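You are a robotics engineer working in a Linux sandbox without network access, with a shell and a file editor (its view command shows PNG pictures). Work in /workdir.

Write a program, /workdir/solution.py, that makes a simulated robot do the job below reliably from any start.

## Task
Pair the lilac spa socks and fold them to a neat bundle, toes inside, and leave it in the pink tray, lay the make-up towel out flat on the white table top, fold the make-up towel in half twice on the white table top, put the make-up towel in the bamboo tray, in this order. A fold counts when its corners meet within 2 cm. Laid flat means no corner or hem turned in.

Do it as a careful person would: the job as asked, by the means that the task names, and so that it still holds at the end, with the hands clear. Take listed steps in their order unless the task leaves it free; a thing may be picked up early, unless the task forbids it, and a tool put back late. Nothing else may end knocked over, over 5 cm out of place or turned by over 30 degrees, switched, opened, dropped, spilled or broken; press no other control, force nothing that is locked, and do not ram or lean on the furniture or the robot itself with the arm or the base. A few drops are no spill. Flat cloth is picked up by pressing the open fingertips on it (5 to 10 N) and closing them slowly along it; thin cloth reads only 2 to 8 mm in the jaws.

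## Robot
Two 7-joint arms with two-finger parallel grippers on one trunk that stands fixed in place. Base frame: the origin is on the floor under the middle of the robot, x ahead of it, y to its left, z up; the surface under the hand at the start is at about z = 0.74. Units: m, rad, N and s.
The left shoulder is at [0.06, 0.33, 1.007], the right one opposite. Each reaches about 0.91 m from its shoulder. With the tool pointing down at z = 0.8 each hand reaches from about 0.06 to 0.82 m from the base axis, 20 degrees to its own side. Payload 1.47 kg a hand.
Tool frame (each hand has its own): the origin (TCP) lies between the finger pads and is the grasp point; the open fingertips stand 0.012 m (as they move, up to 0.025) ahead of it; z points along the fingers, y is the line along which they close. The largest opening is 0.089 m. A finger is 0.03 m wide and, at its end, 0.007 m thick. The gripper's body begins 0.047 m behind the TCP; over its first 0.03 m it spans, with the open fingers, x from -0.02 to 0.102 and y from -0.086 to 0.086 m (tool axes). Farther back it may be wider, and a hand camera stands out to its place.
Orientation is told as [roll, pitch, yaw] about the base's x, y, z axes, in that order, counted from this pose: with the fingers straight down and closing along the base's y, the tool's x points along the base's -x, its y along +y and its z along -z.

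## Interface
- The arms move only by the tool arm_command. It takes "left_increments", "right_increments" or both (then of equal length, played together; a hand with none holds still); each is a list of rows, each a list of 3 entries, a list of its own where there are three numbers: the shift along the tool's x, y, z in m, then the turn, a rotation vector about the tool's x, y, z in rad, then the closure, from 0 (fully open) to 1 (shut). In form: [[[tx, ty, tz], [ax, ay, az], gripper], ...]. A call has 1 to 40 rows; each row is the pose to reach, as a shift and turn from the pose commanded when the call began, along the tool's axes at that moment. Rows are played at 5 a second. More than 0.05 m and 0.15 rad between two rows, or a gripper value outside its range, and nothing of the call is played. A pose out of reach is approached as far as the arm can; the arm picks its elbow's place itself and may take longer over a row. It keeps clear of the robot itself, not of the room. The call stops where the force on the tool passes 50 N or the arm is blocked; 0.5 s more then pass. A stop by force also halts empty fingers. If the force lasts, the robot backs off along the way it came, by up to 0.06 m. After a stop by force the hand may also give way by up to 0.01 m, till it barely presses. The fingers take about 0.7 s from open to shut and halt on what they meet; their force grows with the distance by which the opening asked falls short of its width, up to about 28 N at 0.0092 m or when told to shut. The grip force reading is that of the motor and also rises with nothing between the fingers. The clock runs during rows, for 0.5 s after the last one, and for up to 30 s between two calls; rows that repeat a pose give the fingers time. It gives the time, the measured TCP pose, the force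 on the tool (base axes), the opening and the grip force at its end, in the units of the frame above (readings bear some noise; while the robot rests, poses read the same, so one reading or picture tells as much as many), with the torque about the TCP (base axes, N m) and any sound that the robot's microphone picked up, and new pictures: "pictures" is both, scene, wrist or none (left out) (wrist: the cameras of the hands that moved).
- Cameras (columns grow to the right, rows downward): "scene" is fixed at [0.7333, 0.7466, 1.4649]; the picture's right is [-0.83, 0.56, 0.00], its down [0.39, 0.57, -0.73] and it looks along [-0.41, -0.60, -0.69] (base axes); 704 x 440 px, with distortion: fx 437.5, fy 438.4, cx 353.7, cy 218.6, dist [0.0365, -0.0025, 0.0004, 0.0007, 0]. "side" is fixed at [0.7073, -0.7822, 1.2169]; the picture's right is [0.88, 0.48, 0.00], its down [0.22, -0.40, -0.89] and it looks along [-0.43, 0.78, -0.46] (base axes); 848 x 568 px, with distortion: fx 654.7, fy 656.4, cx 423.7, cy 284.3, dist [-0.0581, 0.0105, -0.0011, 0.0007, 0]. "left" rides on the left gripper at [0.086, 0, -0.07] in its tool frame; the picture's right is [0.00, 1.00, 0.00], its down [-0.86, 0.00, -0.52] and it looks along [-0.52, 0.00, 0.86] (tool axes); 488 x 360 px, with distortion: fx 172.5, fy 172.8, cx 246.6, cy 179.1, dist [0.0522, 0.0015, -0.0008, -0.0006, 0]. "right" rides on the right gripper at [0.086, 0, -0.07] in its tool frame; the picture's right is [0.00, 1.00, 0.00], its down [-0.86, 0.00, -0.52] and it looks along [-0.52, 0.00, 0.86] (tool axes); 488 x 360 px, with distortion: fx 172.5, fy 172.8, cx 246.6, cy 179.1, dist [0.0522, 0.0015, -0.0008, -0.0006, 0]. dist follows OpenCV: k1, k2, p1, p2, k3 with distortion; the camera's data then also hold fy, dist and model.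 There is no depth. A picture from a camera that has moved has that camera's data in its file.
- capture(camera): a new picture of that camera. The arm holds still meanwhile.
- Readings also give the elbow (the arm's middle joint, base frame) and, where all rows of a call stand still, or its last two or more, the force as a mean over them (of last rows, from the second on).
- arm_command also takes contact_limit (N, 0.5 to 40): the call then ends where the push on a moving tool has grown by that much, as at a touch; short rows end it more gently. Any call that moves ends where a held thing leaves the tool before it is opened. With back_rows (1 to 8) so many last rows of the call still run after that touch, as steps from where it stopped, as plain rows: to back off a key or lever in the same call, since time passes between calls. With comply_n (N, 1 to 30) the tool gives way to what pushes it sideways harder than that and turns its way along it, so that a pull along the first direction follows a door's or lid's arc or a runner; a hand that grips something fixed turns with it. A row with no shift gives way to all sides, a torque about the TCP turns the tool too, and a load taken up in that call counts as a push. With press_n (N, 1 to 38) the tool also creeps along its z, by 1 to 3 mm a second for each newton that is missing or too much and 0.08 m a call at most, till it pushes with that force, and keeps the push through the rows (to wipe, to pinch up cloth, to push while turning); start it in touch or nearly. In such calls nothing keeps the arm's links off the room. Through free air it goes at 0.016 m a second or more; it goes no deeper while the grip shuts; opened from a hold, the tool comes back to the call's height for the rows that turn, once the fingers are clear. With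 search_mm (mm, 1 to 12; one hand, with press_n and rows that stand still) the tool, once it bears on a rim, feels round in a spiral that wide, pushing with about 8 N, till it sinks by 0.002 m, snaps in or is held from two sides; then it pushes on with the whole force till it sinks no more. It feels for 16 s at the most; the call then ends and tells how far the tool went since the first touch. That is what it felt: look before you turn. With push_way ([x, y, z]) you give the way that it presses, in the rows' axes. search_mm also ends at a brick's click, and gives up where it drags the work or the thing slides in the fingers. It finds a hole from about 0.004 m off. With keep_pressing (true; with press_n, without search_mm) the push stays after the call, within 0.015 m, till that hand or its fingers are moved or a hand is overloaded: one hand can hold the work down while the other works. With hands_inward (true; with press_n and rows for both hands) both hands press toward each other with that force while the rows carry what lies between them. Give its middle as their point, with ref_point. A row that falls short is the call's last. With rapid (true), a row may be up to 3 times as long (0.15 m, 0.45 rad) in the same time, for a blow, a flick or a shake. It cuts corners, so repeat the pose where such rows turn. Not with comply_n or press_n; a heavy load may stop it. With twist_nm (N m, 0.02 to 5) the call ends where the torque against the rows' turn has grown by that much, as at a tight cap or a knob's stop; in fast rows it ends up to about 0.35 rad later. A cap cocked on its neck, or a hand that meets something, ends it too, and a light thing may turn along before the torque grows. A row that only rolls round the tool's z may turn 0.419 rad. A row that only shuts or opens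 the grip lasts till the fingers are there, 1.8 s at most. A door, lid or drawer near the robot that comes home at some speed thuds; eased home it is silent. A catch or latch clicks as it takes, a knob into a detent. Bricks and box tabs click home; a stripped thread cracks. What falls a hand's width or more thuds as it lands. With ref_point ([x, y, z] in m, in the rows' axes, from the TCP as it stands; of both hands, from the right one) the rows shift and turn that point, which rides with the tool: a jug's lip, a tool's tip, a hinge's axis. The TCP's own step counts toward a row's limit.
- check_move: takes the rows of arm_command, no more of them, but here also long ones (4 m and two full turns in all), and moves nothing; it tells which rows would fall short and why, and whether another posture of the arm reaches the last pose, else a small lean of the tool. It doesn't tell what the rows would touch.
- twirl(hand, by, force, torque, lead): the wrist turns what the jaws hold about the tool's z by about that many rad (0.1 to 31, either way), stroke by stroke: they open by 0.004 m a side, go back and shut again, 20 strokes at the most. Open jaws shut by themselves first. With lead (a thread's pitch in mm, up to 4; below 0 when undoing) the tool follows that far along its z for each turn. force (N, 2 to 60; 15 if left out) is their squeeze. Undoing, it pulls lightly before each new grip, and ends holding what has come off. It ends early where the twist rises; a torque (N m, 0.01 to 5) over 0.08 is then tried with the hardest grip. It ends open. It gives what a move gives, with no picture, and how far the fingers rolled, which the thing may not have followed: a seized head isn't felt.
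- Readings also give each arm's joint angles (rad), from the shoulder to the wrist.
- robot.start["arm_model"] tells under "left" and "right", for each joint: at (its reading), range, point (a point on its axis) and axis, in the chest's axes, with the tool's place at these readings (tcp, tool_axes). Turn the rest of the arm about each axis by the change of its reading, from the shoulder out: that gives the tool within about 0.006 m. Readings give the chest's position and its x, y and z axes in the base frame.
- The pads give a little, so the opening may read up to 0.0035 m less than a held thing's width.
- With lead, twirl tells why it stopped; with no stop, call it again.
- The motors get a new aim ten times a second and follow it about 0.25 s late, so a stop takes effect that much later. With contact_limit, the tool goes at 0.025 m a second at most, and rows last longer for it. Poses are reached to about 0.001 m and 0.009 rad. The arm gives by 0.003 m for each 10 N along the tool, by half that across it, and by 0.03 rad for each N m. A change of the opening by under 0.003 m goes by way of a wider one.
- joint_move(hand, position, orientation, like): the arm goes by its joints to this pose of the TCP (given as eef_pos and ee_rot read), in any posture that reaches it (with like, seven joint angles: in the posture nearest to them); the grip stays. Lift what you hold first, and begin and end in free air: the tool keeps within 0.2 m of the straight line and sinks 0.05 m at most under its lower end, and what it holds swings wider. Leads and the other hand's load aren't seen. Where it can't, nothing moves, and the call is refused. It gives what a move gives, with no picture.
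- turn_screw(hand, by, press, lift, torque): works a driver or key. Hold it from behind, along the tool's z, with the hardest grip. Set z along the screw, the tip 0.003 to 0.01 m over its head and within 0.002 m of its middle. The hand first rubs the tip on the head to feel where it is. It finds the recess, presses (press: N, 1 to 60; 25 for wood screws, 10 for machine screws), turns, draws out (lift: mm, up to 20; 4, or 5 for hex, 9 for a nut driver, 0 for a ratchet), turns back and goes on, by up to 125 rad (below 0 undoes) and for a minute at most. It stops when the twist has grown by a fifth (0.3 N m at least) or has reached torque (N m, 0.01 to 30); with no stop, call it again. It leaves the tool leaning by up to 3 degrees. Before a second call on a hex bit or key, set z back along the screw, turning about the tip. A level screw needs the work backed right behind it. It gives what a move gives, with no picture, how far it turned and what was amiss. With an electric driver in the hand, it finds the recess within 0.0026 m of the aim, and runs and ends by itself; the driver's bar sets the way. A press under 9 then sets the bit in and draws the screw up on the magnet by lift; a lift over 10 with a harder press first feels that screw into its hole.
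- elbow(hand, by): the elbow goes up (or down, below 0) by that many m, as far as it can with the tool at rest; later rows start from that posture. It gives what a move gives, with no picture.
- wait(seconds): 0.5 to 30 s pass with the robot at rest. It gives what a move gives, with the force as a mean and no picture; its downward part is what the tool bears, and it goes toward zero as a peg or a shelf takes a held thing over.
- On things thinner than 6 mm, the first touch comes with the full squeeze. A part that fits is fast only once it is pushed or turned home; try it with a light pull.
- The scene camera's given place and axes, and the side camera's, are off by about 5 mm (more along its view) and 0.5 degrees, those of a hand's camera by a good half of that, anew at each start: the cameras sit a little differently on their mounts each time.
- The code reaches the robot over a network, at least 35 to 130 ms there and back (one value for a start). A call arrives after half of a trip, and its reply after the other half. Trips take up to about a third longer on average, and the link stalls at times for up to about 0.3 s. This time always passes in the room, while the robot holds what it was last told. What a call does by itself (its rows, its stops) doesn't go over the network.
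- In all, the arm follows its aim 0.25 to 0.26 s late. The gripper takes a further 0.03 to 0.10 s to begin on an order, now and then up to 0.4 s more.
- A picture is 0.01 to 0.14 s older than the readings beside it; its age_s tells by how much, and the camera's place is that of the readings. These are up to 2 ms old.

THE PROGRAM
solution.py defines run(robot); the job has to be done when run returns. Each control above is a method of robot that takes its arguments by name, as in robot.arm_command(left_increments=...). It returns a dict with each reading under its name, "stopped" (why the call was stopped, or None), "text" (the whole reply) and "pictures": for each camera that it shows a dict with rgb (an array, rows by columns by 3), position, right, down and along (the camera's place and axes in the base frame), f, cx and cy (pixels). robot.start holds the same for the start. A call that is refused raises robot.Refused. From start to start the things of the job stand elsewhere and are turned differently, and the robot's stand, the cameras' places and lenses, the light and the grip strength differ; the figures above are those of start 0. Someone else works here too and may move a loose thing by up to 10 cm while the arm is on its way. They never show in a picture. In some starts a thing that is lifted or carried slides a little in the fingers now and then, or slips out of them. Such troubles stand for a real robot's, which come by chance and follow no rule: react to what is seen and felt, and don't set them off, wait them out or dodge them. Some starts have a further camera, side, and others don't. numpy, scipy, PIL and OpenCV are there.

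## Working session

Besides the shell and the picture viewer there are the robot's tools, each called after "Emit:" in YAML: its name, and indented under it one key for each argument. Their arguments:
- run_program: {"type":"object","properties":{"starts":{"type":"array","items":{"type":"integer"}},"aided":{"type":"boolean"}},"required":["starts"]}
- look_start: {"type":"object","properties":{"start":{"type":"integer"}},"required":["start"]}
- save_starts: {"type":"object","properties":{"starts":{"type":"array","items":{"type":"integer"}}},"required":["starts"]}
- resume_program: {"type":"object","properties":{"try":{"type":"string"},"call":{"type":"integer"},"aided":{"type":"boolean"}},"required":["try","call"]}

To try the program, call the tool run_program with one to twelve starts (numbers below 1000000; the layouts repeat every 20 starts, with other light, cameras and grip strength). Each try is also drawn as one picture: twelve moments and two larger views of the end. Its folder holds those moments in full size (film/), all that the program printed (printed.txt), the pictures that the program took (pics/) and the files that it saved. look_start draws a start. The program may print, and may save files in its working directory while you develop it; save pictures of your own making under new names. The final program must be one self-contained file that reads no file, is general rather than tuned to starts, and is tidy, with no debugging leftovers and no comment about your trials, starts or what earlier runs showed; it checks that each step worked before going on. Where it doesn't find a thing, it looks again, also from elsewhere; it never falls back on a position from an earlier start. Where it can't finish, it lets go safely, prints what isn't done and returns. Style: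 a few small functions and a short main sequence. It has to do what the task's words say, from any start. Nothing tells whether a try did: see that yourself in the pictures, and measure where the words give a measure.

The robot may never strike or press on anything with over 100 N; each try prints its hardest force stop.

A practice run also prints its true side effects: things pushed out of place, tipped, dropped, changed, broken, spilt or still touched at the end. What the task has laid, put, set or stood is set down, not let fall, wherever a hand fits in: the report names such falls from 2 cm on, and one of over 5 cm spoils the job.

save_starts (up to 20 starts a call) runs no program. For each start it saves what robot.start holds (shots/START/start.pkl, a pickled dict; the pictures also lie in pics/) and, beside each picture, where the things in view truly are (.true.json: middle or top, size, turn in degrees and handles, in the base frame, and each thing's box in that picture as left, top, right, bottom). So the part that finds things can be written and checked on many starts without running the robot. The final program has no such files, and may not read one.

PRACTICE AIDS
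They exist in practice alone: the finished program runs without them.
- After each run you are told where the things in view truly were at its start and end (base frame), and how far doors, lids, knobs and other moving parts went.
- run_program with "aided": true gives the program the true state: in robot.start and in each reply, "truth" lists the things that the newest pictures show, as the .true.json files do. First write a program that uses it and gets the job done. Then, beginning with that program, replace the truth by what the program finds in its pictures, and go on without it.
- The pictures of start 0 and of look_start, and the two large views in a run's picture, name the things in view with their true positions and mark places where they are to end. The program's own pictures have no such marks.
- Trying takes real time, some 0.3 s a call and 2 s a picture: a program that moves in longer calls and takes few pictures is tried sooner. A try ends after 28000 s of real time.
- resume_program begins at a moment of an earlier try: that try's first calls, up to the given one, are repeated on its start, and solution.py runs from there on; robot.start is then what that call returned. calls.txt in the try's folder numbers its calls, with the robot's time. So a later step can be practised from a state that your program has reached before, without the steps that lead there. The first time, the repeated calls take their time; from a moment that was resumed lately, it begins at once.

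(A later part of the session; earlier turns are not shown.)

```bash
cd /workdir && for s in 180 181 182 183 186 189 190 192 194 195 197 199; do echo "== $s"; awk '/VARIANT/{f=1} f' runs/020_start$s/log.txt | grep "^LOOK [0-9]* \|TRAY bamboo end\|^FOLD\|^STEPS\|^SIDE\|MISHAP\|^THICK 0.0[0-9]* 0.007\|EMPTY" | sed 's/np.float64//g; s/ \[(.*//; s/\], \[0\.[3-9].*\], / /; s/ 0.007 \[.*//; s/LOOK //; s/SIDE //' | cut -c1-90 | tr '\n' '|' | sed 's/|FOLD/\n  FOLD/g'; echo; done
```

```text
== 180
91 0 0.0337 0.226 0.2 0.74|151 0 0.1288 0.452 0.302 0.94
  FOLD 0.26|177 1 0.0678 0.304 0.232 0.96|left 0.2954 0.026|right 0.3132 0.034|THICK 0.0066|THICK 0.0068|206 2 0.036 0.23 0.162 0.97|STEPS [[0.012, 0.011 0.0]|294 0 0.1218 0.449 0.294 0.92|316 0 0.1294 0.454 0.299 0.95
  FOLD 0.34|344 1 0.0672 0.302 0.228 0.98|left 0.2928 0.026|right 0.3074 0.031|THICK 0.0073|THICK 0.0063|373 2 0.0358 0.23 0.164 0.95|STEPS [[0.018, 0.0 0.0]|TRAY bamboo end [0.572 0.376] 0.0 [0.234, 0.161, 0.955, 0.036]|STEPS [[0.015, 0.0 0.006]|
== 181
93 0 0.0335 0.219 0.204 0.75|162 0 0.1286 0.452 0.301 0.94
  FOLD 0.34|188 1 0.0674 0.306 0.23 0.96|left 0.294 0.026|right 0.3029 0.0278|THICK 0.0065|THICK 0.0065|218 2 0.0362 0.228 0.162 0.98|STEPS [[0.009, 0.007 0.0]|MISHAP the cloth slipped from the fingers|291 0 0.019 0.164 0.15 0.77|MISHAP no long hem of the towel shows|361 0 0.0408 0.363 0.175 0.64|MISHAP no long hem of the towel shows|
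== 182
91 0 0.0332 0.21 0.207 0.77|163 0 0.1289 0.452 0.297 0.96
  FOLD 0.18|189 1 0.0672 0.298 0.23 0.98|left 0.2931 0.026|right 0.2995 0.0254|THICK 0.0067|THICK 0.0066|219 2 0.0357 0.228 0.16 0.98|STEPS [[0.023, 0.007 0.0]|305 0 0.1275 0.454 0.296 0.95
  FOLD 0.26|332 1 0.0679 0.305 0.234 0.95|left 0.2884 0.026|right 0.3089 0.032|MISHAP the towel has been moved|347 2 0.0678 0.305 0.234 0.95|left 0.2894 0.026|right 0.3083 0.0316|THICK 0.0063|THICK 0.0065|374 2 0.0357 0.228 0.162 0.97|STEPS [[0.022, 0.012 0.0]|TRAY bamboo end [0.836 0.58 ] 0.0 [0.223, 0.156, 0.944, 0.033]|STEPS [[0.018, 0.011 0.006]|
== 183
93 0 0.0326 0.209 0.203 0.77|152 0 0.1303 0.454 0.297 0.97
  FOLD 0.26|178 1 0.0654 0.3 0.227 0.96|left 0.294 0.026|right 0.3012 0.0267|THICK 0.0063|THICK 0.0063|208 2 0.0338 0.224 0.162 0.93|STEPS [[0.021, 0.001 0.0]|MISHAP the hanging towel wasn't caught|281 0 0.0162 0.146 0.138 0.8|MISHAP no long hem of the towel shows|350 0 0.0413 0.364 0.207 0.55|MISHAP the fingers caught no cloth|422 0 0.0795 0.53 0.255 0.59|
== 186
93 0 0.0302 0.206 0.191 0.77|MISHAP the hanging towel wasn't caught|138 0 0.0179 0.201 0.119 0.75|196 0 0.1176 0.448 0.29 0.91|217 0 0.1245 0.454 0.288 0.95|238 0 0.1254 0.45 0.287 0.97
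  FOLD 0.26|265 1 0.0657 0.296 0.229 0.97|left 0.2941 0.026|right 0.3102 0.033|THICK 0.0066|THICK 0.0068|295 2 0.0335 0.233 0.148 0.97|STEPS [[0.009, 0.004 0.0]|TRAY bamboo end [0.804 0.484] 0.0 [0.228, 0.158, 0.948, 0.034]|STEPS [[0.016, 0.0 0.006]|
== 189
116 0 0.0312 0.208 0.196 0.76|175 0 0.127 0.447 0.303 0.94|196 0 0.1302 0.448 0.3 0.97
  FOLD 0.26|222 1 0.0648 0.301 0.22 0.98|left 0.2904 0.026|right 0.3017 0.027|THICK 0.0069|THICK 0.006|252 2 0.0339 0.221 0.157 0.98|STEPS [[0.014, 0.0 0.0]|343 0 0.1216 0.443 0.303 0.91|364 0 0.1291 0.448 0.301 0.96
  FOLD 0.34|390 1 0.066 0.307 0.225 0.96|left 0.291 0.026|right 0.311 0.0335|THICK 0.0063|THICK 0.0066|419 2 0.0351 0.226 0.158 0.99|STEPS [[0.011, 0.004 0.0]|TRAY bamboo end [0.568 0.428] 0.0 [0.223, 0.148, 0.919, 0.03]|STEPS [[0.006, 0.001 0.006]|
== 190
133 0 0.033 0.214 0.206 0.75|193 0 0.1174 0.439 0.296 0.9|214 0 0.1275 0.448 0.294 0.97
  FOLD 0.34|240 1 0.067 0.302 0.229 0.97|left 0.2875 0.026|right 0.2949 0.023|THICK 0.0065|THICK 0.0064|269 2 0.0369 0.228 0.172 0.94|352 0 0.0657 0.439 0.266 0.56|MISHAP no long hem of the towel shows|422 0 0.0482 0.453 0.137 0.77|
== 192
114 0 0.0319 0.208 0.197 0.78|173 0 0.1278 0.454 0.297 0.95
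  FOLD 0.26|199 1 0.0679 0.304 0.233 0.96|left 0.2953 0.026|right 0.3107 0.0333|THICK 0.0065|THICK 0.0065|229 2 0.0357 0.229 0.163 0.96|STEPS [[0.023, 0.012 0.0]|319 0 0.1288 0.454 0.298 0.95
  FOLD 0.34|345 1 0.0669 0.302 0.228 0.97|left 0.2935 0.026|right 0.3078 0.0313|THICK 0.008|THICK 0.0064|374 2 0.0344 0.226 0.156 0.98|STEPS [[0.015, 0.0 0.0]|TRAY bamboo end [0.632 0.432] 0.0 [0.232, 0.156, 0.953, 0.034]|STEPS [[0.019, 0.0 0.006]|
== 194
92 0 0.0322 0.21 0.202 0.76|151 0 0.1302 0.452 0.3 0.96
  FOLD 0.18|178 1 0.0656 0.296 0.23 0.96|left 0.2878 0.026|right 0.298 0.0244|THICK 0.0064|THICK 0.0066|208 2 0.0344 0.226 0.156 0.98|STEPS [[0.02, 0.007 0.0]|285 0 0.1096 0.438 0.295 0.85|MISHAP the cloth slipped from the fingers|309 0 0.0261 0.275 0.131 0.72|369 0 0.1259 0.45 0.3 0.93|390 0 0.1302 0.452 0.301 0.96
  FOLD 0.26|417 1 0.0666 0.299 0.229 0.97|left 0.2929 0.026|right 0.2982 0.0246|THICK 0.0064|THICK 0.0067|446 2 0.0356 0.226 0.162 0.97|STEPS [[0.013, 0.007 0.0]|
== 195
184 0 0.0333 0.216 0.205 0.75|244 0 0.1245 0.448 0.293 0.95|265 0 0.127 0.454 0.293 0.95
  FOLD 0.26|291 1 0.0661 0.3 0.229 0.96|left 0.292 0.026|right 0.2953 0.023|THICK 0.0065|THICK 0.0069|321 2 0.0339 0.227 0.156 0.96|STEPS [[0.031, 0.011 0.0]|MISHAP no long hem of the towel shows|396 0 0.058 0.335 0.313 0.55|
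== 197
92 0 0.0323 0.212 0.201 0.76|173 0 0.0583 0.52 0.231 0.49|233 0 0.1263 0.45 0.294 0.95|254 0 0.1281 0.454 0.293 0.96
  FOLD 0.18|280 1 0.0662 0.296 0.231 0.97|left 0.2936 0.026|right 0.2994 0.0253|THICK 0.0065|THICK 0.0066|309 2 0.035 0.227 0.163 0.95|STEPS [[0.022, 0.006 0.0]|TRAY bamboo end [0.776 0.488] 0.0 [0.223, 0.156, 0.932, 0.032]|STEPS [[0.021, 0.005 0.006]|
== 199
109 0 0.0319 0.207 0.2 0.77|168 0 0.1203 0.45 0.296 0.9|189 0 0.1296 0.455 0.295 0.96
  FOLD 0.34|MISHAP the fingers caught no cloth|210 1 0.1199 0.42 0.294 0.97|231 0 0.1284 0.453 0.298 0.95
  FOLD 0.18|257 1 0.0653 0.294 0.229 0.97|left 0.2915 0.026|right 0.2965 0.0234|THICK 0.0068|THICK 0.0066|287 2 0.0346 0.227 0.158 0.97|STEPS [[0.022, 0.0 0.0]|TRAY bamboo end [0.812 0.492] 0.0 [0.235, 0.149, 0.933, 0.033]|STEPS [[0.031, 0.0 0.006]|
```

```bash
cd /workdir && for s in 180 181 182 183 186 189 190 192 194 195 197 199; do echo -n "== $s "; awk '/VARIANT/{exit} 1' runs/020_start$s/log.txt | grep "^LOOK [0-9]* \|TRAY pink end\|MISHAP\|EMPTY" | sed 's/np.float64//g; s/ \[(.*//; s/LOOK //' | cut -c1-90 | tr '\n' '|' ; grep -B1 VARIANT runs/020_start$s/log.txt >/dev/null; awk '/VARIANT/{exit} 1' runs/020_start$s/log.txt | grep -o "\[[0-9.]*|" | tail -1; done; cat dev/h3.py; python dev/h3.py 020
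```

```text
== 180 5 0 0.0681 0.38 0.158 0.495|25 0 0.036 0.385 0.158 0.954|45 1 0.0257 0.286 0.123 0.669|65 2 0.0164 0.162 0.125 0.388|TRAY pink end [0.32  0.384] 0.0 [0.162, 0.119, 0.795, 0.015]|[127.1|
== 181 5 0 0.0677 0.399 0.359 0.502|26 0 0.0351 0.382 0.158 0.97|46 1 0.0248 0.284 0.122 0.669|66 2 0.0156 0.156 0.123 0.0 []|TRAY pink end [0.36  0.404] 0.0 [0.155, 0.118, 0.823, 0.015]|[132.0|
== 182 5 0 0.0665 0.382 0.156 0.501|25 0 0.036 0.387 0.162 0.961|45 1 0.0252 0.284 0.123 0.593|65 2 0.0146 0.155 0.116 0.0 []|TRAY pink end [0.412 0.38 ] 0.0 [0.154, 0.114, 0.817, 0.014]|[129.2|
== 183 5 0 0.0662 0.381 0.156 0.494|26 0 0.0335 0.383 0.156 0.964|46 1 0.0238 0.276 0.121 0.663|66 2 0.0144 0.145 0.117 0.0 []|TRAY pink end [0.364 0.38 ] 0.0 [0.148, 0.114, 0.832, 0.014]|[113.3|
== 186 5 0 0.0614 0.383 0.148 0.484|26 0 0.0335 0.379 0.158 0.938|46 1 0.0224 0.279 0.116 0.637|67 2 0.0126 0.142 0.109 0.0 []|TRAY pink end [0.36 0.36] 0.0 [0.151, 0.113, 0.82, 0.014]|[122.5|
== 189 5 0 0.0663 0.376 0.158 0.486|26 0 0.0632 0.378 0.156 0.512|47 0 0.0368 0.372 0.164 0.896|68 1 0.0248 0.265 0.127 0.617|89 2 0.0152 0.136 0.132 0.0 []|TRAY pink end [0.32  0.404] 0.0 [0.146, 0.139, 0.784, 0.016]|[151.3|
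== 190 5 0 0.0663 0.378 0.156 0.492|26 0 0.0636 0.377 0.156 0.513|46 0 0.036 0.386 0.156 0.932|66 1 0.035 0.367 0.154 0.907|86 1 0.0244 0.268 0.118 0.736|106 2 0.0139 0.135 0.12 0.0 []|TRAY pink end [0.356 0.436] 0.0 [0.135, 0.115, 0.846, 0.013]|[180.2|
== 192 5 0 0.0667 0.384 0.157 0.493|26 0 0.0641 0.382 0.157 0.51|48 0 0.0337 0.381 0.156 0.929|69 1 0.0246 0.281 0.129 0.652|89 2 0.0156 0.152 0.124 0.0 []|TRAY pink end [0.352 0.408] 0.0 [0.154, 0.128, 0.826, 0.016]|[164.5|
== 194 5 0 0.0653 0.381 0.157 0.507|25 0 0.0342 0.381 0.158 0.967|45 1 0.0245 0.283 0.121 0.688|65 2 0.0138 0.145 0.114 0.0 []|TRAY pink end [0.344 0.476] 0.0 [0.146, 0.108, 0.838, 0.013]|[124.1|
== 195 5 0 0.0481 0.376 0.207 0.693|25 0 0.0593 0.376 0.15 0.5|MISHAP the fingers caught no cloth|41 0 0.0574 0.362 0.307 0.531|60 0 0.0528 0.357 0.123 0.433|80 0 0.0515 0.351 0.114 0.409|100 0 0.0299 0.389 0.127 0.844|120 1 0.0209 0.277 0.105 0.586|139 2 0.0195 0.232 0.117 0.508|159 2 0.0123 0.128 0.11 0.0 []|TRAY pink end [0.324 0.32 ] 0.0 [0.131, 0.107, 0.886, 0.012]|[284.1|
== 197 5 0 0.0655 0.379 0.156 0.479|25 0 0.0332 0.383 0.155 0.957|46 1 0.0237 0.281 0.121 0.664|66 2 0.0142 0.152 0.112 0.0 []|TRAY pink end [0.384 0.412] 0.0 [0.151, 0.113, 0.833, 0.014]|[123.8|
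== 199 5 0 0.0656 0.369 0.355 0.498|27 0 0.0338 0.384 0.155 0.965|47 1 0.0244 0.282 0.121 0.664|67 2 0.015 0.149 0.121 0.0 []|MISHAP out of reach|82 2 0.015 0.15 0.121 0.0 []|TRAY pink end [0.452 0.336] 0.0 [0.152, 0.116, 0.815, 0.014]|[154.6|
import sys,re,glob,numpy as np
def truth(l):
    m=re.search(r"\('make', (.*?), None\)",l); return eval(m[1]) if m else None
for run in sys.argv[1:]:
  for f in sorted(glob.glob(f'/workdir/runs/{run}_start*/log.txt')):
    L=open(f).read().split('\n'); prev=None
    for i,l in enumerate(L):
        if re.match(r'LOOK \d+ 1 0\.06',l):
            t=next(truth(x) for x in L[i::-1] if 'capture' in x and truth(x)); C=np.array(t[1])
            far=C[np.argsort(C[:,0])[2:]]; near=C[np.argsort(C[:,0])[:2]]; far=far[np.argsort(far[:,1])]; near=near[np.argsort(near[:,1])]
            d=lambda a,b:round(1000*np.linalg.norm(a-b))
            z=lambda a:round(1000*(a[2]-0.74))
            print(run,f.split('start')[1][:3],l.split()[1],'near',d(*near),'zD',z(near[0]),'zC',z(near[1]),'| far',d(*far),'zD',z(far[0]),'zC',z(far[1]),'| D',d(near[0],far[0]),'C',d(near[1],far[1]))
020 180 177 near 228 zD 13 zC 9 | far 218 zD 5 zC 17 | D 308 C 282
020 180 344 near 228 zD 8 zC 9 | far 226 zD 3 zC 7 | D 304 C 282
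020 181 188 near 226 zD 12 zC 13 | far 215 zD 4 zC 16 | D 307 C 286
020 182 189 near 228 zD 13 zC 13 | far 220 zD 3 zC 17 | D 303 C 288
020 182 332 near 228 zD 6 zC 10 | far 219 zD 3 zC 19 | D 312 C 282
020 183 178 near 211 zD 14 zC 3 | far 218 zD 3 zC 16 | D 306 C 286
020 186 265 near 226 zD 7 zC 8 | far 216 zD 3 zC 18 | D 311 C 285
020 189 222 near 228 zD 9 zC 11 | far 220 zD 5 zC 14 | D 302 C 283
020 189 390 near 225 zD 15 zC 6 | far 209 zD 7 zC 4 | D 308 C 290
020 190 240 near 226 zD 19 zC 6 | far 224 zD 8 zC 18 | D 296 C 284
020 192 199 near 229 zD 6 zC 13 | far 219 zD 3 zC 19 | D 309 C 283
020 192 345 near 228 zD 8 zC 7 | far 221 zD 7 zC 14 | D 305 C 284
020 194 178 near 225 zD 17 zC 12 | far 223 zD 9 zC 15 | D 295 C 283
020 194 417 near 224 zD 7 zC 13 | far 223 zD 13 zC 15 | D 297 C 286
020 195 291 near 227 zD 10 zC 11 | far 205 zD 3 zC 5 | D 311 C 293
020 197 280 near 227 zD 10 zC 13 | far 220 zD 3 zC 17 | D 304 C 287
020 199 257 near 227 zD 8 zC 5 | far 223 zD 5 zC 7 | D 298 C 291
```

```bash
cd /workdir && for s in 180 181 182 183 186 189 190 192 194 195 197 199; do echo "== $s"; awk '/VARIANT/{f=1} f' runs/020_start$s/log.txt | grep "^LOOK [0-9]* \|^TIP\|^SPAN\|MISHAP\|^HEMS\|^PAIR" | sed 's/np.float64//g; s/^\(LOOK.*\) \[(.*/\1/; s/TIP \[.*\] /T/; s/\(SPAN 0\....\).*/\1/; s/\(PAIR [0-9]*\..\).*/\1/; s/, \[[^]]*\], /,/g' | cut -c1-90 | tr '\n' '|' | sed 's/|LOOK/\n  /g'; echo; done | grep -v " [12] 0.06\|0 0.1[23].*[0-9]$"
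```

```text
== 180
LOOK 91 0 0.0337 0.226 0.2 0.74|PAIR 22.5|T0.238|T0.542|SPAN 0.561|HEMS [(0.059,0.422)]|SPAN 0.418
   206 2 0.036 0.23 0.162 0.97|PAIR 19.8|T0.282|T0.322|T0.322|T0.402|SPAN 0.436|HEMS [(0.076,0.434)]|SPAN 0.428
   373 2 0.0358 0.23 0.164 0.95|
== 181
LOOK 93 0 0.0335 0.219 0.204 0.75|PAIR 24.5|T0.254|T0.254|T0.51|SPAN 0.517|HEMS [(0.008,0.419), (0.109,0.441)]|SPAN 0.426
   218 2 0.0362 0.228 0.162 0.98|PAIR 19.8|T0.182|T0.242|T0.234|T0.234|T0.234|MISHAP the cloth slipped from the fingers
   291 0 0.019 0.164 0.15 0.77|PAIR 29.1|T0.29|T0.334|T0.358|T0.326|SPAN 0.351|HEMS []|MISHAP no long hem of the towel shows
   361 0 0.0408 0.363 0.175 0.64|PAIR 16.6|T0.234|T0.266|T0.446|T0.458|SPAN 0.439|HEMS []|MISHAP no long hem of the towel shows|
== 182
LOOK 91 0 0.0332 0.21 0.207 0.77|PAIR 26.2|T0.182|T0.486|T0.514|SPAN 0.543|HEMS [(0.006,0.438), (0.1,0.431)]|SPAN 0.418
   219 2 0.0357 0.228 0.16 0.98|PAIR 19.1|T0.266|T0.258|T0.418|T0.514|SPAN 0.531|HEMS [(0.007,0.441), (0.099,0.437)]|SPAN 0.423
   374 2 0.0357 0.228 0.162 0.97|
== 183
LOOK 93 0 0.0326 0.209 0.203 0.77|PAIR 27.7|T0.254|T0.526|SPAN 0.555|HEMS [(0.008,0.438)]|SPAN 0.426
   208 2 0.0338 0.224 0.162 0.93|PAIR 19.3|T0.182|T0.242|T0.238|T0.234|T0.234|MISHAP the hanging towel wasn't caught
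   281 0 0.0162 0.146 0.138 0.8|PAIR 36.2|T0.27|T0.338|T0.322|T0.338|SPAN 0.356|HEMS []|MISHAP no long hem of the towel shows
   350 0 0.0413 0.364 0.207 0.55|PAIR 16.6|T0.498|T0.514|T0.514|T0.514|SPAN 0.551|HEMS [(0.041,0.42), (0.008,0.451)]|MISHAP the fingers caught no cloth
   422 0 0.0795 0.53 0.255 0.59|PAIR 2.1|T0.482|
== 186
LOOK 93 0 0.0302 0.206 0.191 0.77|PAIR 25.4|T0.262|T0.262|T0.262|MISHAP the hanging towel wasn't caught
   138 0 0.0179 0.201 0.119 0.75|PAIR 28.7|T0.326|T0.526|SPAN 0.545|HEMS [(0.009,0.421), (0.027,0.405)]|SPAN 0.395
   196 0 0.1176 0.448 0.29 0.91|PAIR 1.4|SPAN 0.429
   295 2 0.0335 0.233 0.148 0.97|
== 189
LOOK 116 0 0.0312 0.208 0.196 0.76|PAIR 28.2|T0.35|T0.51|SPAN 0.521|HEMS [(0.054,0.443), (0.009,0.405)]|SPAN 0.417
   252 2 0.0339 0.221 0.157 0.98|PAIR 19.7|T0.306|T0.346|T0.314|T0.534|SPAN 0.539|HEMS [(0.03,0.43)]|SPAN 0.412
   419 2 0.0351 0.226 0.158 0.99|
== 190
LOOK 133 0 0.033 0.214 0.206 0.75|PAIR 21.9|T0.366|T0.506|SPAN 0.516|HEMS [(0.006,0.421), (0.091,0.412)]|SPAN 0.402
   193 0 0.1174 0.439 0.296 0.9|PAIR 2.2|SPAN 0.418
   269 2 0.0369 0.228 0.172 0.94|PAIR 19.5|T0.426|T0.434|T0.43|T0.482|SPAN 0.481|HEMS [(0.008,0.432)]|SPAN 0.452
   352 0 0.0657 0.439 0.266 0.56|PAIR 3.7|T0.326|T0.438|T0.454|T0.45|SPAN 0.425|HEMS []|MISHAP no long hem of the towel shows
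   422 0 0.0482 0.453 0.137 0.77|PAIR 3.8|T0.406|T0.442|
== 192
LOOK 114 0 0.0319 0.208 0.197 0.78|PAIR 28.6|T0.358|T0.53|SPAN 0.551|HEMS [(0.009,0.415), (0.112,0.426)]|SPAN 0.410
   229 2 0.0357 0.229 0.163 0.96|PAIR 19.3|T0.306|T0.342|T0.354|T0.526|SPAN 0.540|HEMS [(0.009,0.42), (0.114,0.447)]|SPAN 0.428
   374 2 0.0344 0.226 0.156 0.98|
== 194
LOOK 92 0 0.0322 0.21 0.202 0.76|PAIR 25.6|T0.362|T0.51|SPAN 0.516|HEMS [(0.078,0.436), (0.014,0.421)]|SPAN 0.422
   208 2 0.0344 0.226 0.156 0.98|PAIR 19.7|T0.23|T0.406|T0.514|SPAN 0.525|HEMS [(0.01,0.433)]|SPAN 0.421
   285 0 0.1096 0.438 0.295 0.85|PAIR 1.8|SPAN 0.428|MISHAP the cloth slipped from the fingers
   309 0 0.0261 0.275 0.131 0.72|PAIR 20.0|T0.29|T0.518|SPAN 0.532|HEMS [(0.006,0.4), (0.08,0.449)]|SPAN 0.426
   446 2 0.0356 0.226 0.162 0.97|
== 195
LOOK 184 0 0.0333 0.216 0.205 0.75|PAIR 23.1|T0.366|T0.53|SPAN 0.541|HEMS [(0.051,0.437), (0.014,0.419)]|SPAN 0.415
   321 2 0.0339 0.227 0.156 0.96|PAIR 20.1|T0.318|T0.35|T0.326|T0.338|SPAN 0.335|HEMS []|MISHAP no long hem of the towel shows
   396 0 0.058 0.335 0.313 0.55|PAIR 15.3|T0.398|T0.426|T0.518|SPAN 0.521|HEMS [(0.069,0.44), (0.01,0.422)]|SPAN 0.426|
== 197
LOOK 92 0 0.0323 0.212 0.201 0.76|PAIR 22.5|T0.378|T0.49|T0.494|T0.518|SPAN 0.540|HEMS [(0.009,0.418)]|SPAN 0.408
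   173 0 0.0583 0.52 0.231 0.49|PAIR 6.3|T0.51|T0.518|SPAN 0.555|HEMS [(0.081,0.425), (0.015,0.424)]|SPAN 0.419
   309 2 0.035 0.227 0.163 0.95|
== 199
LOOK 109 0 0.0319 0.207 0.2 0.77|PAIR 21.5|T0.374|T0.518|SPAN 0.526|HEMS [(0.008,0.434), (0.087,0.427)]|SPAN 0.428
   189 0 0.1296 0.455 0.295 0.96|MISHAP the fingers caught no cloth
   210 1 0.1199 0.42 0.294 0.97|PAIR 3.9|SPAN 0.432
   287 2 0.0346 0.227 0.158 0.97|
```

View /workdir/runs/020_start181/film.png

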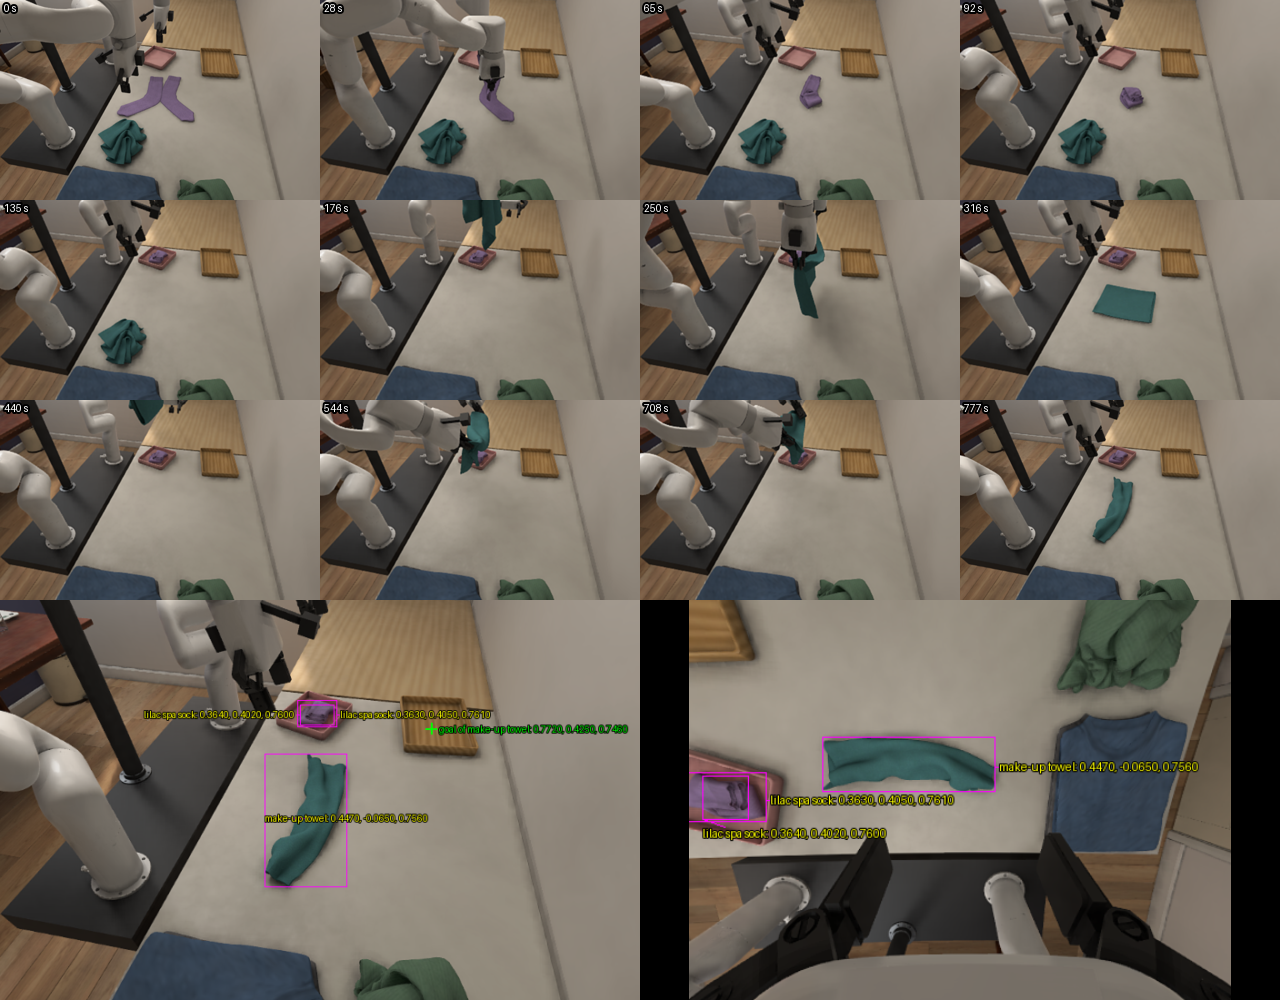

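```bash
cd /workdir && grep -B9 "MISHAP out of reach" runs/020_start199/log.txt | grep -v capture | cut -c1-420; echo; grep -B8 "MISHAP the fingers" runs/020_start199/log.txt | grep -v capture | cut -c1-360; echo; for s in 180 181 189 190 192 183 186 195; do grep -A14 "^FOLD" runs/020_start$s/log.txt | grep "^FOLD\|arm 2 " | sed 's/.*L p.* w=\([0-9.]*\) g.* R p.* w=\([0-9.]*\) .*/\1 \2/' | tr '\n' ' '; echo; done; grep -B6 "MISHAP the cloth slipped" runs/020_start181/log.txt | grep -v capture | cut -c1-330
```

```text
  #64 [90.1|6] arm 10  L p=[0.4229, 0.1371, 1.181] r=[-0.002, 0.304, 3.138] q=[1.0, -0.4, -0.3, 1.9, -0.3, 1.4, 0.7] F=[1.0, 0.7, -0.6] w=0.0888 g=0.2 R p=[0.4223, -0.2004, 1.1814] r=[-0.007, 0.295, 3.138] q=[0.7, -0.5, -0.2, 2.0, -0.2, 1.4, 0.5] F=[-0.4, 0.3, -0.7] w=0.0886 g=0.0
  #65 [91.6|5] arm 1  L p=[0.4225, 0.1412, 1.1777] r=[0.002, 0.295, -3.135] q=[1.0, -0.4, -0.3, 1.9, -0.3, 1.4, 0.7] F=[0.0, -0.3, 0.3] w=0.0888 g=0.0 R p=[0.4229, -0.1991, 1.179] r=[-0.002, 0.306, 3.14] q=[0.7, -0.5, -0.2, 2.0, -0.2, 1.4, 0.5] F=[-0.1, 0.6, -0.4] w=0.0886 g=0.0
LOOK 67 2 0.015 0.149 0.121 0.0 []
  #68 [95.7|7] arm 13  L p=[0.4779, 0.3599, 1.165] r=[-0.15, 0.0, 1.566] q=[1.3, -0.6, -0.9, 1.8, -0.5, 1.6, -1.2] F=[0.1, 0.3, -1.0] w=0.0888 g=0.1 R p=[0.3781, -0.3927, 1.1657] r=[0.005, 0.0, -3.136] q=[0.6, -0.6, -0.5, 1.9, -0.3, 1.7, 0.1] F=[-0.3, -0.1, 1.3] w=0.0886 g=0.1
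TRAY pink 1.27 [0.452 0.336] 53
  #70 [100.0|9] arm 12  L p=[0.6023, -0.0225, 0.8823] r=[0.083, 0.004, 1.766] q=[3.1, -1.3, -1.6, 1.1, -1.2, 1.7, -0.3] F=[0.6, 0.8, 0.1] w=0.0795 g=0.1 R p=[0.3811, -0.3879, 1.1646] r=[0.0, -0.002, 3.14] q=[0.6, -0.6, -0.5, 1.9, -0.3, 1.7, 0.1] F=[-0.4, -0.2, 0.0] w=0.0886 g=0.1 left hand out of reach, approached as far as the arm can: row 12 (row 12: joint 1 at its end (1 is at the shoulder); short by 0.004 m and 0
MISHAP out of reach

UNMOVED right 0.0035
  #199 [328.1|3] arm 5  L p=[0.6269, -0.1114, 0.7692] r=[0.028, 0.025, -2.799] q=[0.8, 1.2, -0.2, 0.8, 0.2, 1.1, 0.9] F=[0.0, -0.8, 0.0] w=0.0498 g=0.1 R p=[0.3731, -0.1041, 0.7674] r=[-0.002, 0.004, -2.801] q=[0.3, 0.1, 0.3, 2.6, -0.1, 0.4, 0.4] F=[1.0, 0.2, 1.7] w=0.0504 g=0.2
  #200 [329.4|4] arm 4 {'press_n': 6} L p=[0.6278, -0.1126, 0.7668] r=[0.028, 0.026, -2.8] q=[0.8, 1.2, -0.2, 0.8, 0.2, 1.1, 0.9] F=[-0.7, 1.4, 5.7] w=0.05 g=1.3 R p=[0.3735, -0.104, 0.7664] r=[0.0, 0.004, -2.803] q=[0.3, 0.1, 0.3, 2.6, -0.1, 0.4, 0.4] F=[-1.6, -1.4, 6.5] w=0.051 g=0.9
THICK 0.0049 0.0 [-0. -0.]
THICK 0.0045 0.0 [-0. -0.]
  #201 [337.6|25] arm 9 {'press_n': 6} L p=[0.6279, -0.1127, 0.7684] r=[0.04, 0.014, -2.802] q=[0.8, 1.2, -0.2, 0.8, 0.2, 1.1, 0.9] F=[-1.0, 0.6, 5.5] w=0.0003 g=13.0 R p=[0.3739, -0.1025, 0.7734] r=[0.0, 0.005, -2.799] q=[0.3, 0.1, 0.3, 2.6, -0.1, 0.5, 0.3] F=[1.3, 1.5, 6.1] w=0.0039 g=27.5
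  #202 [339.4|6] arm 2  L p=[0.6275, -0.1108, 0.7733] r=[0.037, 0.014, -2.799] q=[0.8, 1.2, -0.2, 0.8, 0.2, 1.1, 0.9] F=[-0.3, 0.4, 0.3] w=0.0003 g=13.3 R p=[0.3735, -0.1051, 0.7822] r=[0.002, -0.002, -2.799] q=[0.3, 0.1, 0.3, 2.6, -0.1, 0.5, 0.3] F=[0.0, 0.3, -0.4] w=0.0039 g=27.8
MISHAP the fingers caught no cloth

FOLD 0.26 0.0044 0.0048 FOLD 0.34 0.0044 0.0052 
FOLD 0.34 0.0055 0.0064 
FOLD 0.26 0.0051 0.0059 FOLD 0.34 0.005 0.0065 
FOLD 0.34 0.0063 0.0044 
FOLD 0.26 0.0065 0.0074 FOLD 0.34 0.005 0.0069 
FOLD 0.26 0.0064 0.0071 
FOLD 0.26 0.0052 0.0056 
FOLD 0.26 0.0074 0.007 
  #275 [475.5|10] arm 8  L p=[0.5507, 0.1922, 1.2552] r=[-0.005, -1.105, -1.564] q=[1.9, -0.2, -1.9, 1.5, 0.9, 1.6, 1.6] F=[-0.4, -0.7, -0.6] w=0.0886 g=0.1
TIP [ 0.43  -0.094  1.216] 0.234
  #277 [478.1|11] arm 6  L p=[0.4298, 0.002, 1.2319] r=[-0.025, -1.246, -1.543] q=[2.1, 0.7, -2.3, 2.1, 1.7, 1.8, 1.5] F=[0.6, 0.9, -0.6] w=0.0886 g=0.1
  #278 [481.9|21] arm 7  L p=[0.428, -0.098, 1.2326] r=[-0.009, -1.246, -1.562] q=[2.1, 0.7, -2.1, 2.0, 1.9, 1.6, 1.6] F=[1.2, 0.3, 0.5] w=0.0023 g=26.9
  #279 [485.7|33] arm 19  L p=[0.4418, 0.0332, 1.1864] r=[0.909, 0.117, -2.65] q=[2.1, 1.2, -2.4, 2.2, 1.6, 1.6, 0.2] F=[0.0, -0.1, 0.3] w=0.0001 g=22.3 R p=[0.4449, -0.1131, 1.2352] r=[-0.665, 0.806, 2.961] q=[0.5, -0.7, 0.0, 2.4, 0.3, 0.5, 0.2] F=[1.0, 0.0, -1.1] w=0.0122 g=25.2 stopped in row 16 (left hand): the held thing le
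MISHAP the cloth slipped from the fingers
```

```bash
cd /workdir && cat dev/h2.py; cat > dev/w1.py <<'E'
import sys,re,glob,numpy as np
for run in sys.argv[1:]:
  for f in sorted(glob.glob(f'/workdir/runs/{run}_start*/log.txt')):
    L=open(f).read().split('\n')
    for i,l in enumerate(L):
        if l.startswith('CREASE'):
            a=[x for x in L[i-8:i] if ' arm ' in x]
            w=lambda x:[round(1e4*float(v)) for v in re.findall(r' w=([0-9.]+)',x)]
            g=lambda x:re.findall(r' g=([0-9.]+)',x)
            z=lambda x:[round(1e4*(eval(v)[2]-0.765)) for v in re.findall(r' p=(\[.*?\])',x)]
            r=lambda x:[eval(v)[:2] for v in re.findall(r' r=(\[.*?\])',x)]
            b=[x for x in L[i:i+8] if ' arm ' in x]
            rest=[x for x in L[i:i+90] if re.match(r'LOOK \d+ 1|STEPS',x)][:2]
            print(run,f.split('start')[1][:3],w(a[-2]),w(a[-1]),w(b[0]),w(b[1]),g(a[-1]),'z',z(a[-2]),r(a[-2])[0],[' '.join(x.split()[4:7]) if x[0]=='L' else x[7:22] for x in rest])
E
python dev/w1.py 020 019; python dev/h2.py 020 180 181 182 183 186 189 190 192 194 195 197 199
```

```text
# h2.py run starts : true pleat places for each first fold
import sys,re,numpy as np
run=sys.argv[1]
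def truth(l):
    m=re.search(r"\('make', (.*?), None\)",l); return eval(m[1]) if m else None
for s in sys.argv[2:]:
    L=open(f'/workdir/runs/{run}_start{s}/log.txt').read().split('\n')
    for i,l in enumerate(L):
        if re.match(r'THICK \S+ 0.0 ',l) and re.match(r'THICK \S+ 0.0 ',L[i+1]):
            C=np.array(next(truth(x) for x in L[i::-1] if 'capture' in x and truth(x))[1])[:,:2]
            far=C[np.argsort(C[:,0])[2:]]; near=C[np.argsort(C[:,0])[:2]]; out=[]
            P=lambda x:[np.array(eval(p)) for p in re.findall(r'p=(\[.*?\])',x)]
            before,after,lift=P(L[i-1]),P(L[i+2]),P(L[i+3]); W=re.findall(r'w=([\d.]+)',L[i+3]); R=[np.array(eval(p)) for p in re.findall(r'r=(\[.*?\])',L[i+2])]
            for k,h in enumerate((far,near)):
                h=h[np.argsort(h[:,1])]; a=(h[1]-h[0])/np.linalg.norm(h[1]-h[0]); o=np.array([a[1],-a[0]])*(1-2*k)
                from scipy.spatial.transform import Rotation
                z=(Rotation.from_euler('xyz',R[k]).as_matrix()@np.diag([-1,1,-1]))[:2,2]*0.025
                out.append(f"e={1000*(before[k][:2]+z-h.mean(0))@a:5.1f}/{1000*(after[k][:2]+z-h.mean(0))@a:5.1f} in={-1000*(after[k][:2]+z-h.mean(0))@o:4.1f} len={np.linalg.norm(h[1]-h[0]):.3f} w={W[k]}")
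            look=next((x for x in L[i:] if x.startswith('LOOK')),'')
            print(s,' | '.join(out),look.split()[1:2],look.split()[4:6])
020 180 [44, 48] [44, 48] [44, 48] [44, 43] ['24.4', '17.6'] z [45, 44] [0.016, 0.017] ['0.304 0.232 0.96', '[0.012, 0.011],']
020 180 [75, 84] [44, 52] [44, 49] [44, 49] ['26.9', '24.5'] z [39, 37] [0.035, 0.021] ['0.302 0.228 0.98', '[0.018, 0.0], [']
020 181 [55, 66] [55, 64] [55, 64] [51, 41] ['4.2', '3.3'] z [44, 39] [0.0, -0.002] ['0.306 0.23 0.96', '[0.009, 0.007],']
020 182 [72, 67] [68, 64] [68, 64] [46, 64] ['3.0', '3.3'] z [36, 42] [-0.002, -0.002] ['0.298 0.23 0.98', '[0.023, 0.007],']
020 182 [65, 75] [61, 73] [61, 73] [61, 50] ['5.0', '3.4'] z [35, 38] [-0.005, -0.002] ['0.305 0.234 0.95', '[0.022, 0.012],']
020 183 [69, 76] [64, 71] [64, 69] [39, 43] ['2.6', '3.5'] z [43, 40] [0.018, 0.017] ['0.3 0.227 0.96', '[0.021, 0.001],']
020 186 [89, 58] [52, 56] [52, 56] [52, 56] ['18.8', '15.2'] z [35, 44] [0.0, 0.0] ['0.296 0.229 0.97', '[0.009, 0.004],']
020 189 [57, 63] [51, 59] [45, 59] [45, 59] ['27.9', '5.3'] z [38, 36] [0.003, 0.007] ['0.301 0.22 0.98', '[0.014, 0.0], [']
020 189 [64, 69] [50, 65] [47, 65] [47, 39] ['5.6', '3.3'] z [53, 36] [0.001, 0.0] ['0.307 0.225 0.96', '[0.011, 0.004],']
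020 190 [67, 75] [63, 44] [63, 44] [42, 44] ['3.2', '27.4'] z [41, 39] [0.003, -0.002] ['0.302 0.229 0.97']
020 192 [68, 77] [65, 74] [65, 68] [65, 68] ['5.6', '3.7'] z [37, 35] [-0.002, -0.005] ['0.304 0.233 0.96', '[0.023, 0.012],']
020 192 [56, 74] [50, 69] [50, 69] [50, 69] ['17.4', '4.1'] z [38, 39] [0.0, 0.002] ['0.302 0.228 0.97', '[0.015, 0.0], [']
020 194 [48, 85] [48, 43] [48, 43] [48, 43] ['17.4', '23.6'] z [49, 40] [0.004, 0.005] ['0.296 0.23 0.96', '[0.02, 0.007], ']
020 194 [43, 79] [43, 46] [43, 46] [43, 46] ['27.8', '27.3'] z [43, 44] [0.009, 0.002] ['0.299 0.229 0.97', '[0.013, 0.007],']
020 195 [76, 77] [74, 70] [74, 70] [74, 70] ['4.1', '3.0'] z [43, 38] [0.016, 0.014] ['0.3 0.229 0.96', '[0.031, 0.011],']
020 197 [74, 75] [70, 68] [70, 68] [70, 68] ['4.8', '3.4'] z [37, 37] [0.0, 0.004] ['0.296 0.231 0.97', '[0.022, 0.006],']
020 199 [64, 74] [64, 67] [64, 67] [64, 67] ['4.4', '3.9'] z [42, 36] [0.03, 0.028] ['0.294 0.229 0.97', '[0.022, 0.0], [']
019 161 [44, 61] [44, 62] [44, 62] [44, 46] ['28.5', '6.7'] z [34, 35] [0.0, 0.003] ['0.3 0.229 0.97']
019 161 [61, 63] [56, 63] [56, 63] [56, 57] ['5.4', '4.1'] z [35, 40] [-0.001, -0.003] ['0.314 0.24 0.9']
019 164 [69, 49] [63, 49] [63, 49] [63, 46] ['3.2', '27.7'] z [37, 41] [0.005, 0.002] ['0.298 0.226 0.96']
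019 164 [63, 64] [60, 60] [60, 60] [60, 60] ['4.3', '4.4'] z [37, 39] [0.002, 0.009] ['0.314 0.237 0.9']
019 164 [64, 70] [61, 46] [61, 46] [61, 46] ['4.1', '27.6'] z [35, 45] [0.004, -0.002] ['0.302 0.224 0.96']
019 165 [71, 64] [46, 64] [46, 60] [46, 60] ['21.2', '3.7'] z [59, 50] [0.056, 0.164] ['0.306 0.229 0.95']
019 165 [66, 72] [65, 69] [65, 69] [65, 67] ['2.5', '3.6'] z [56, 36] [0.036, 0.197] ['0.296 0.233 0.97']
019 167 [74, 81] [67, 43] [67, 43] [65, 43] ['3.2', '25.8'] z [41, 41] [-0.007, -0.003] ['0.31 0.236 0.9']
019 167 [82, 76] [46, 43] [46, 43] [44, 39] ['26.3', '28.2'] z [36, 39] [0.0, 0.0] ['0.295 0.227 0.96']
019 168 [79, 49] [45, 49] [45, 49] [45, 49] ['27.6', '18.9'] z [42, 34] [0.002, 0.003] ['0.294 0.233 0.95']
019 168 [44, 44] [44, 44] [44, 44] [44, 44] ['23.9', '23.7'] z [44, 40] [0.005, -0.002] ['0.294 0.23 0.97']
019 168 [84, 78] [48, 42] [48, 42] [44, 42] ['23.5', '25.9'] z [36, 39] [0.003, -0.002] ['0.296 0.229 0.97']
019 170 [75, 70] [64, 43] [64, 43] [64, 43] ['3.6', '27.7'] z [37, 44] [-0.005, 0.004] ['0.3 0.236 0.95']
019 170 [43, 76] [43, 72] [43, 72] [43, 44] ['28.1', '2.9'] z [43, 41] [0.002, -0.002] ['0.304 0.237 0.94']
019 171 [60, 66] [60, 66] [54, 66] [54, 66] ['3.9', '3.7'] z [42, 47] [0.009, 0.002] ['0.301 0.229 0.96']
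019 171 [60, 55] [60, 60] [60, 60] [60, 55] ['3.3', '5.2'] z [42, 49] [-0.006, -0.002] ['0.3 0.23 0.97']
019 171 [61, 72] [47, 65] [47, 65] [47, 65] ['27.8', '4.1'] z [36, 36] [-0.002, 0.004] ['0.319 0.239 0.9']
019 173 [59, 65] [55, 60] [55, 60] [55, 60] ['5.4', '4.7'] z [40, 41] [0.035, 0.047] ['0.302 0.23 0.95']
019 173 [65, 61] [62, 61] [62, 61] [62, 43] ['4.0', '5.8'] z [37, 37] [0.002, -0.002] ['0.316 0.239 0.91']
019 173 [70, 70] [62, 63] [62, 63] [62, 63] ['3.2', '3.7'] z [33, 37] [-0.002, -0.002] ['0.3 0.233 0.96']
019 175 [80, 53] [45, 49] [45, 49] [45, 46] ['26.1', '18.1'] z [38, 66] [0.011, 0.018] ['0.3 0.228 0.98']
019 175 [41, 45] [41, 45] [41, 45] [41, 45] ['28.5', '26.3'] z [51, 38] [0.038, 0.077] ['0.298 0.234 0.96']
019 176 [82, 89] [48, 46] [48, 46] [48, 46] ['20.5', '21.0'] z [41, 39] [0.037, 0.075] ['0.29 0.227 0.96']
019 176 [49, 69] [49, 46] [49, 42] [49, 42] ['16.9', '20.4'] z [47, 50] [0.033, 0.079] ['0.296 0.223 0.96']
019 178 [76, 78] [45, 45] [45, 45] [45, 45] ['25.6', '27.0'] z [48, 42] [0.035, 0.099] ['0.297 0.23 0.96']
019 178 [79, 71] [44, 43] [44, 43] [44, 43] ['26.0', '27.6'] z [38, 41] [0.012, 0.021] ['0.294 0.232 0.98']
019 178 [45, 66] [45, 60] [45, 60] [45, 55] ['27.0', '3.8'] z [44, 39] [0.019, 0.021] ['0.31 0.23 0.94']
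019 179 [42, 65] [42, 65] [42, 65] [42, 65] ['27.0', '4.1'] z [53, 47] [0.038, 0.071] ['0.306 0.234 0.89']
019 179 [78, 68] [59, 68] [35, 68] [32, 66] ['3.7', '3.1'] z [51, 42] [0.037, 0.108] ['0.3 0.236 0.91']
180 e= -4.3/ -5.0 in= 2.1 len=0.458 w=0.0044 | e= -3.5/ -2.2 in=25.5 len=0.441 w=0.0048 ['177'] ['0.304', '0.232']
180 e= -6.0/ -5.2 in= 7.3 len=0.458 w=0.0044 | e= -2.0/ -1.6 in=31.1 len=0.446 w=0.0052 ['344'] ['0.302', '0.228']
181 e= -4.3/ -3.5 in=-1.1 len=0.456 w=0.0055 | e= -2.9/ -1.9 in=34.6 len=0.441 w=0.0064 ['188'] ['0.306', '0.23']
182 e= -4.4/ -4.1 in= 2.5 len=0.457 w=0.0068 | e= -0.4/  0.5 in=32.4 len=0.446 w=0.0064 ['189'] ['0.298', '0.23']
182 e= -3.0/ -3.1 in= 2.8 len=0.458 w=0.0061 | e=  2.3/  2.8 in=34.3 len=0.440 w=0.0073 ['332'] ['0.305', '0.234']
183 e= -3.2/ -2.5 in= 5.8 len=0.458 w=0.0064 | e= -4.3/ -3.1 in=31.7 len=0.451 w=0.0071 ['178'] ['0.3', '0.227']
186 e=  2.0/  1.4 in=23.6 len=0.446 w=0.0052 | e= -2.4/ -1.7 in=17.1 len=0.455 w=0.0056 ['265'] ['0.296', '0.229']
189 e= -2.1/ -2.3 in= 9.3 len=0.458 w=0.0051 | e= -0.6/  0.2 in=22.6 len=0.448 w=0.0059 ['222'] ['0.301', '0.22']
189 e= -6.4/ -6.3 in=10.7 len=0.456 w=0.005 | e= -0.3/  0.0 in=26.3 len=0.448 w=0.0065 ['390'] ['0.307', '0.225']
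190 e= -1.2/ -1.3 in= 8.9 len=0.456 w=0.0063 | e= -1.8/ -1.6 in=25.5 len=0.450 w=0.0044 ['240'] ['0.302', '0.229']
192 e= -3.3/ -3.7 in= 0.5 len=0.456 w=0.0065 | e=  0.1/  1.0 in=24.9 len=0.438 w=0.0074 ['199'] ['0.304', '0.233']
192 e= -3.5/ -3.6 in= 5.1 len=0.457 w=0.005 | e=  2.1/  2.3 in=32.1 len=0.443 w=0.0069 ['345'] ['0.302', '0.228']
194 e= -3.3/ -2.6 in= 5.6 len=0.455 w=0.0048 | e= -4.5/ -3.8 in=27.0 len=0.445 w=0.0043 ['178'] ['0.296', '0.23']
194 e= -4.4/ -4.4 in= 5.2 len=0.458 w=0.0043 | e= -5.2/ -4.5 in=26.3 len=0.445 w=0.0046 ['417'] ['0.299', '0.229']
195 e= -3.6/ -3.6 in=12.9 len=0.458 w=0.0074 | e= -0.5/  0.4 in=31.1 len=0.448 w=0.007 ['291'] ['0.3', '0.229']
197 e= -5.2/ -4.8 in= 9.2 len=0.457 w=0.007 | e= -3.0/ -2.1 in=31.4 len=0.446 w=0.0068 ['280'] ['0.296', '0.231']
199 e= -6.0/ -6.1 in= 8.4 len=0.457 w=0.0003 | e= -3.5/ -2.0 in=31.0 len=0.447 w=0.0039 ['210'] ['0.42', '0.294']
199 e= -4.8/ -4.3 in= 3.0 len=0.459 w=0.0064 | e= -1.7/ -0.9 in=32.6 len=0.442 w=0.0067 ['257'] ['0.294', '0.229']
```

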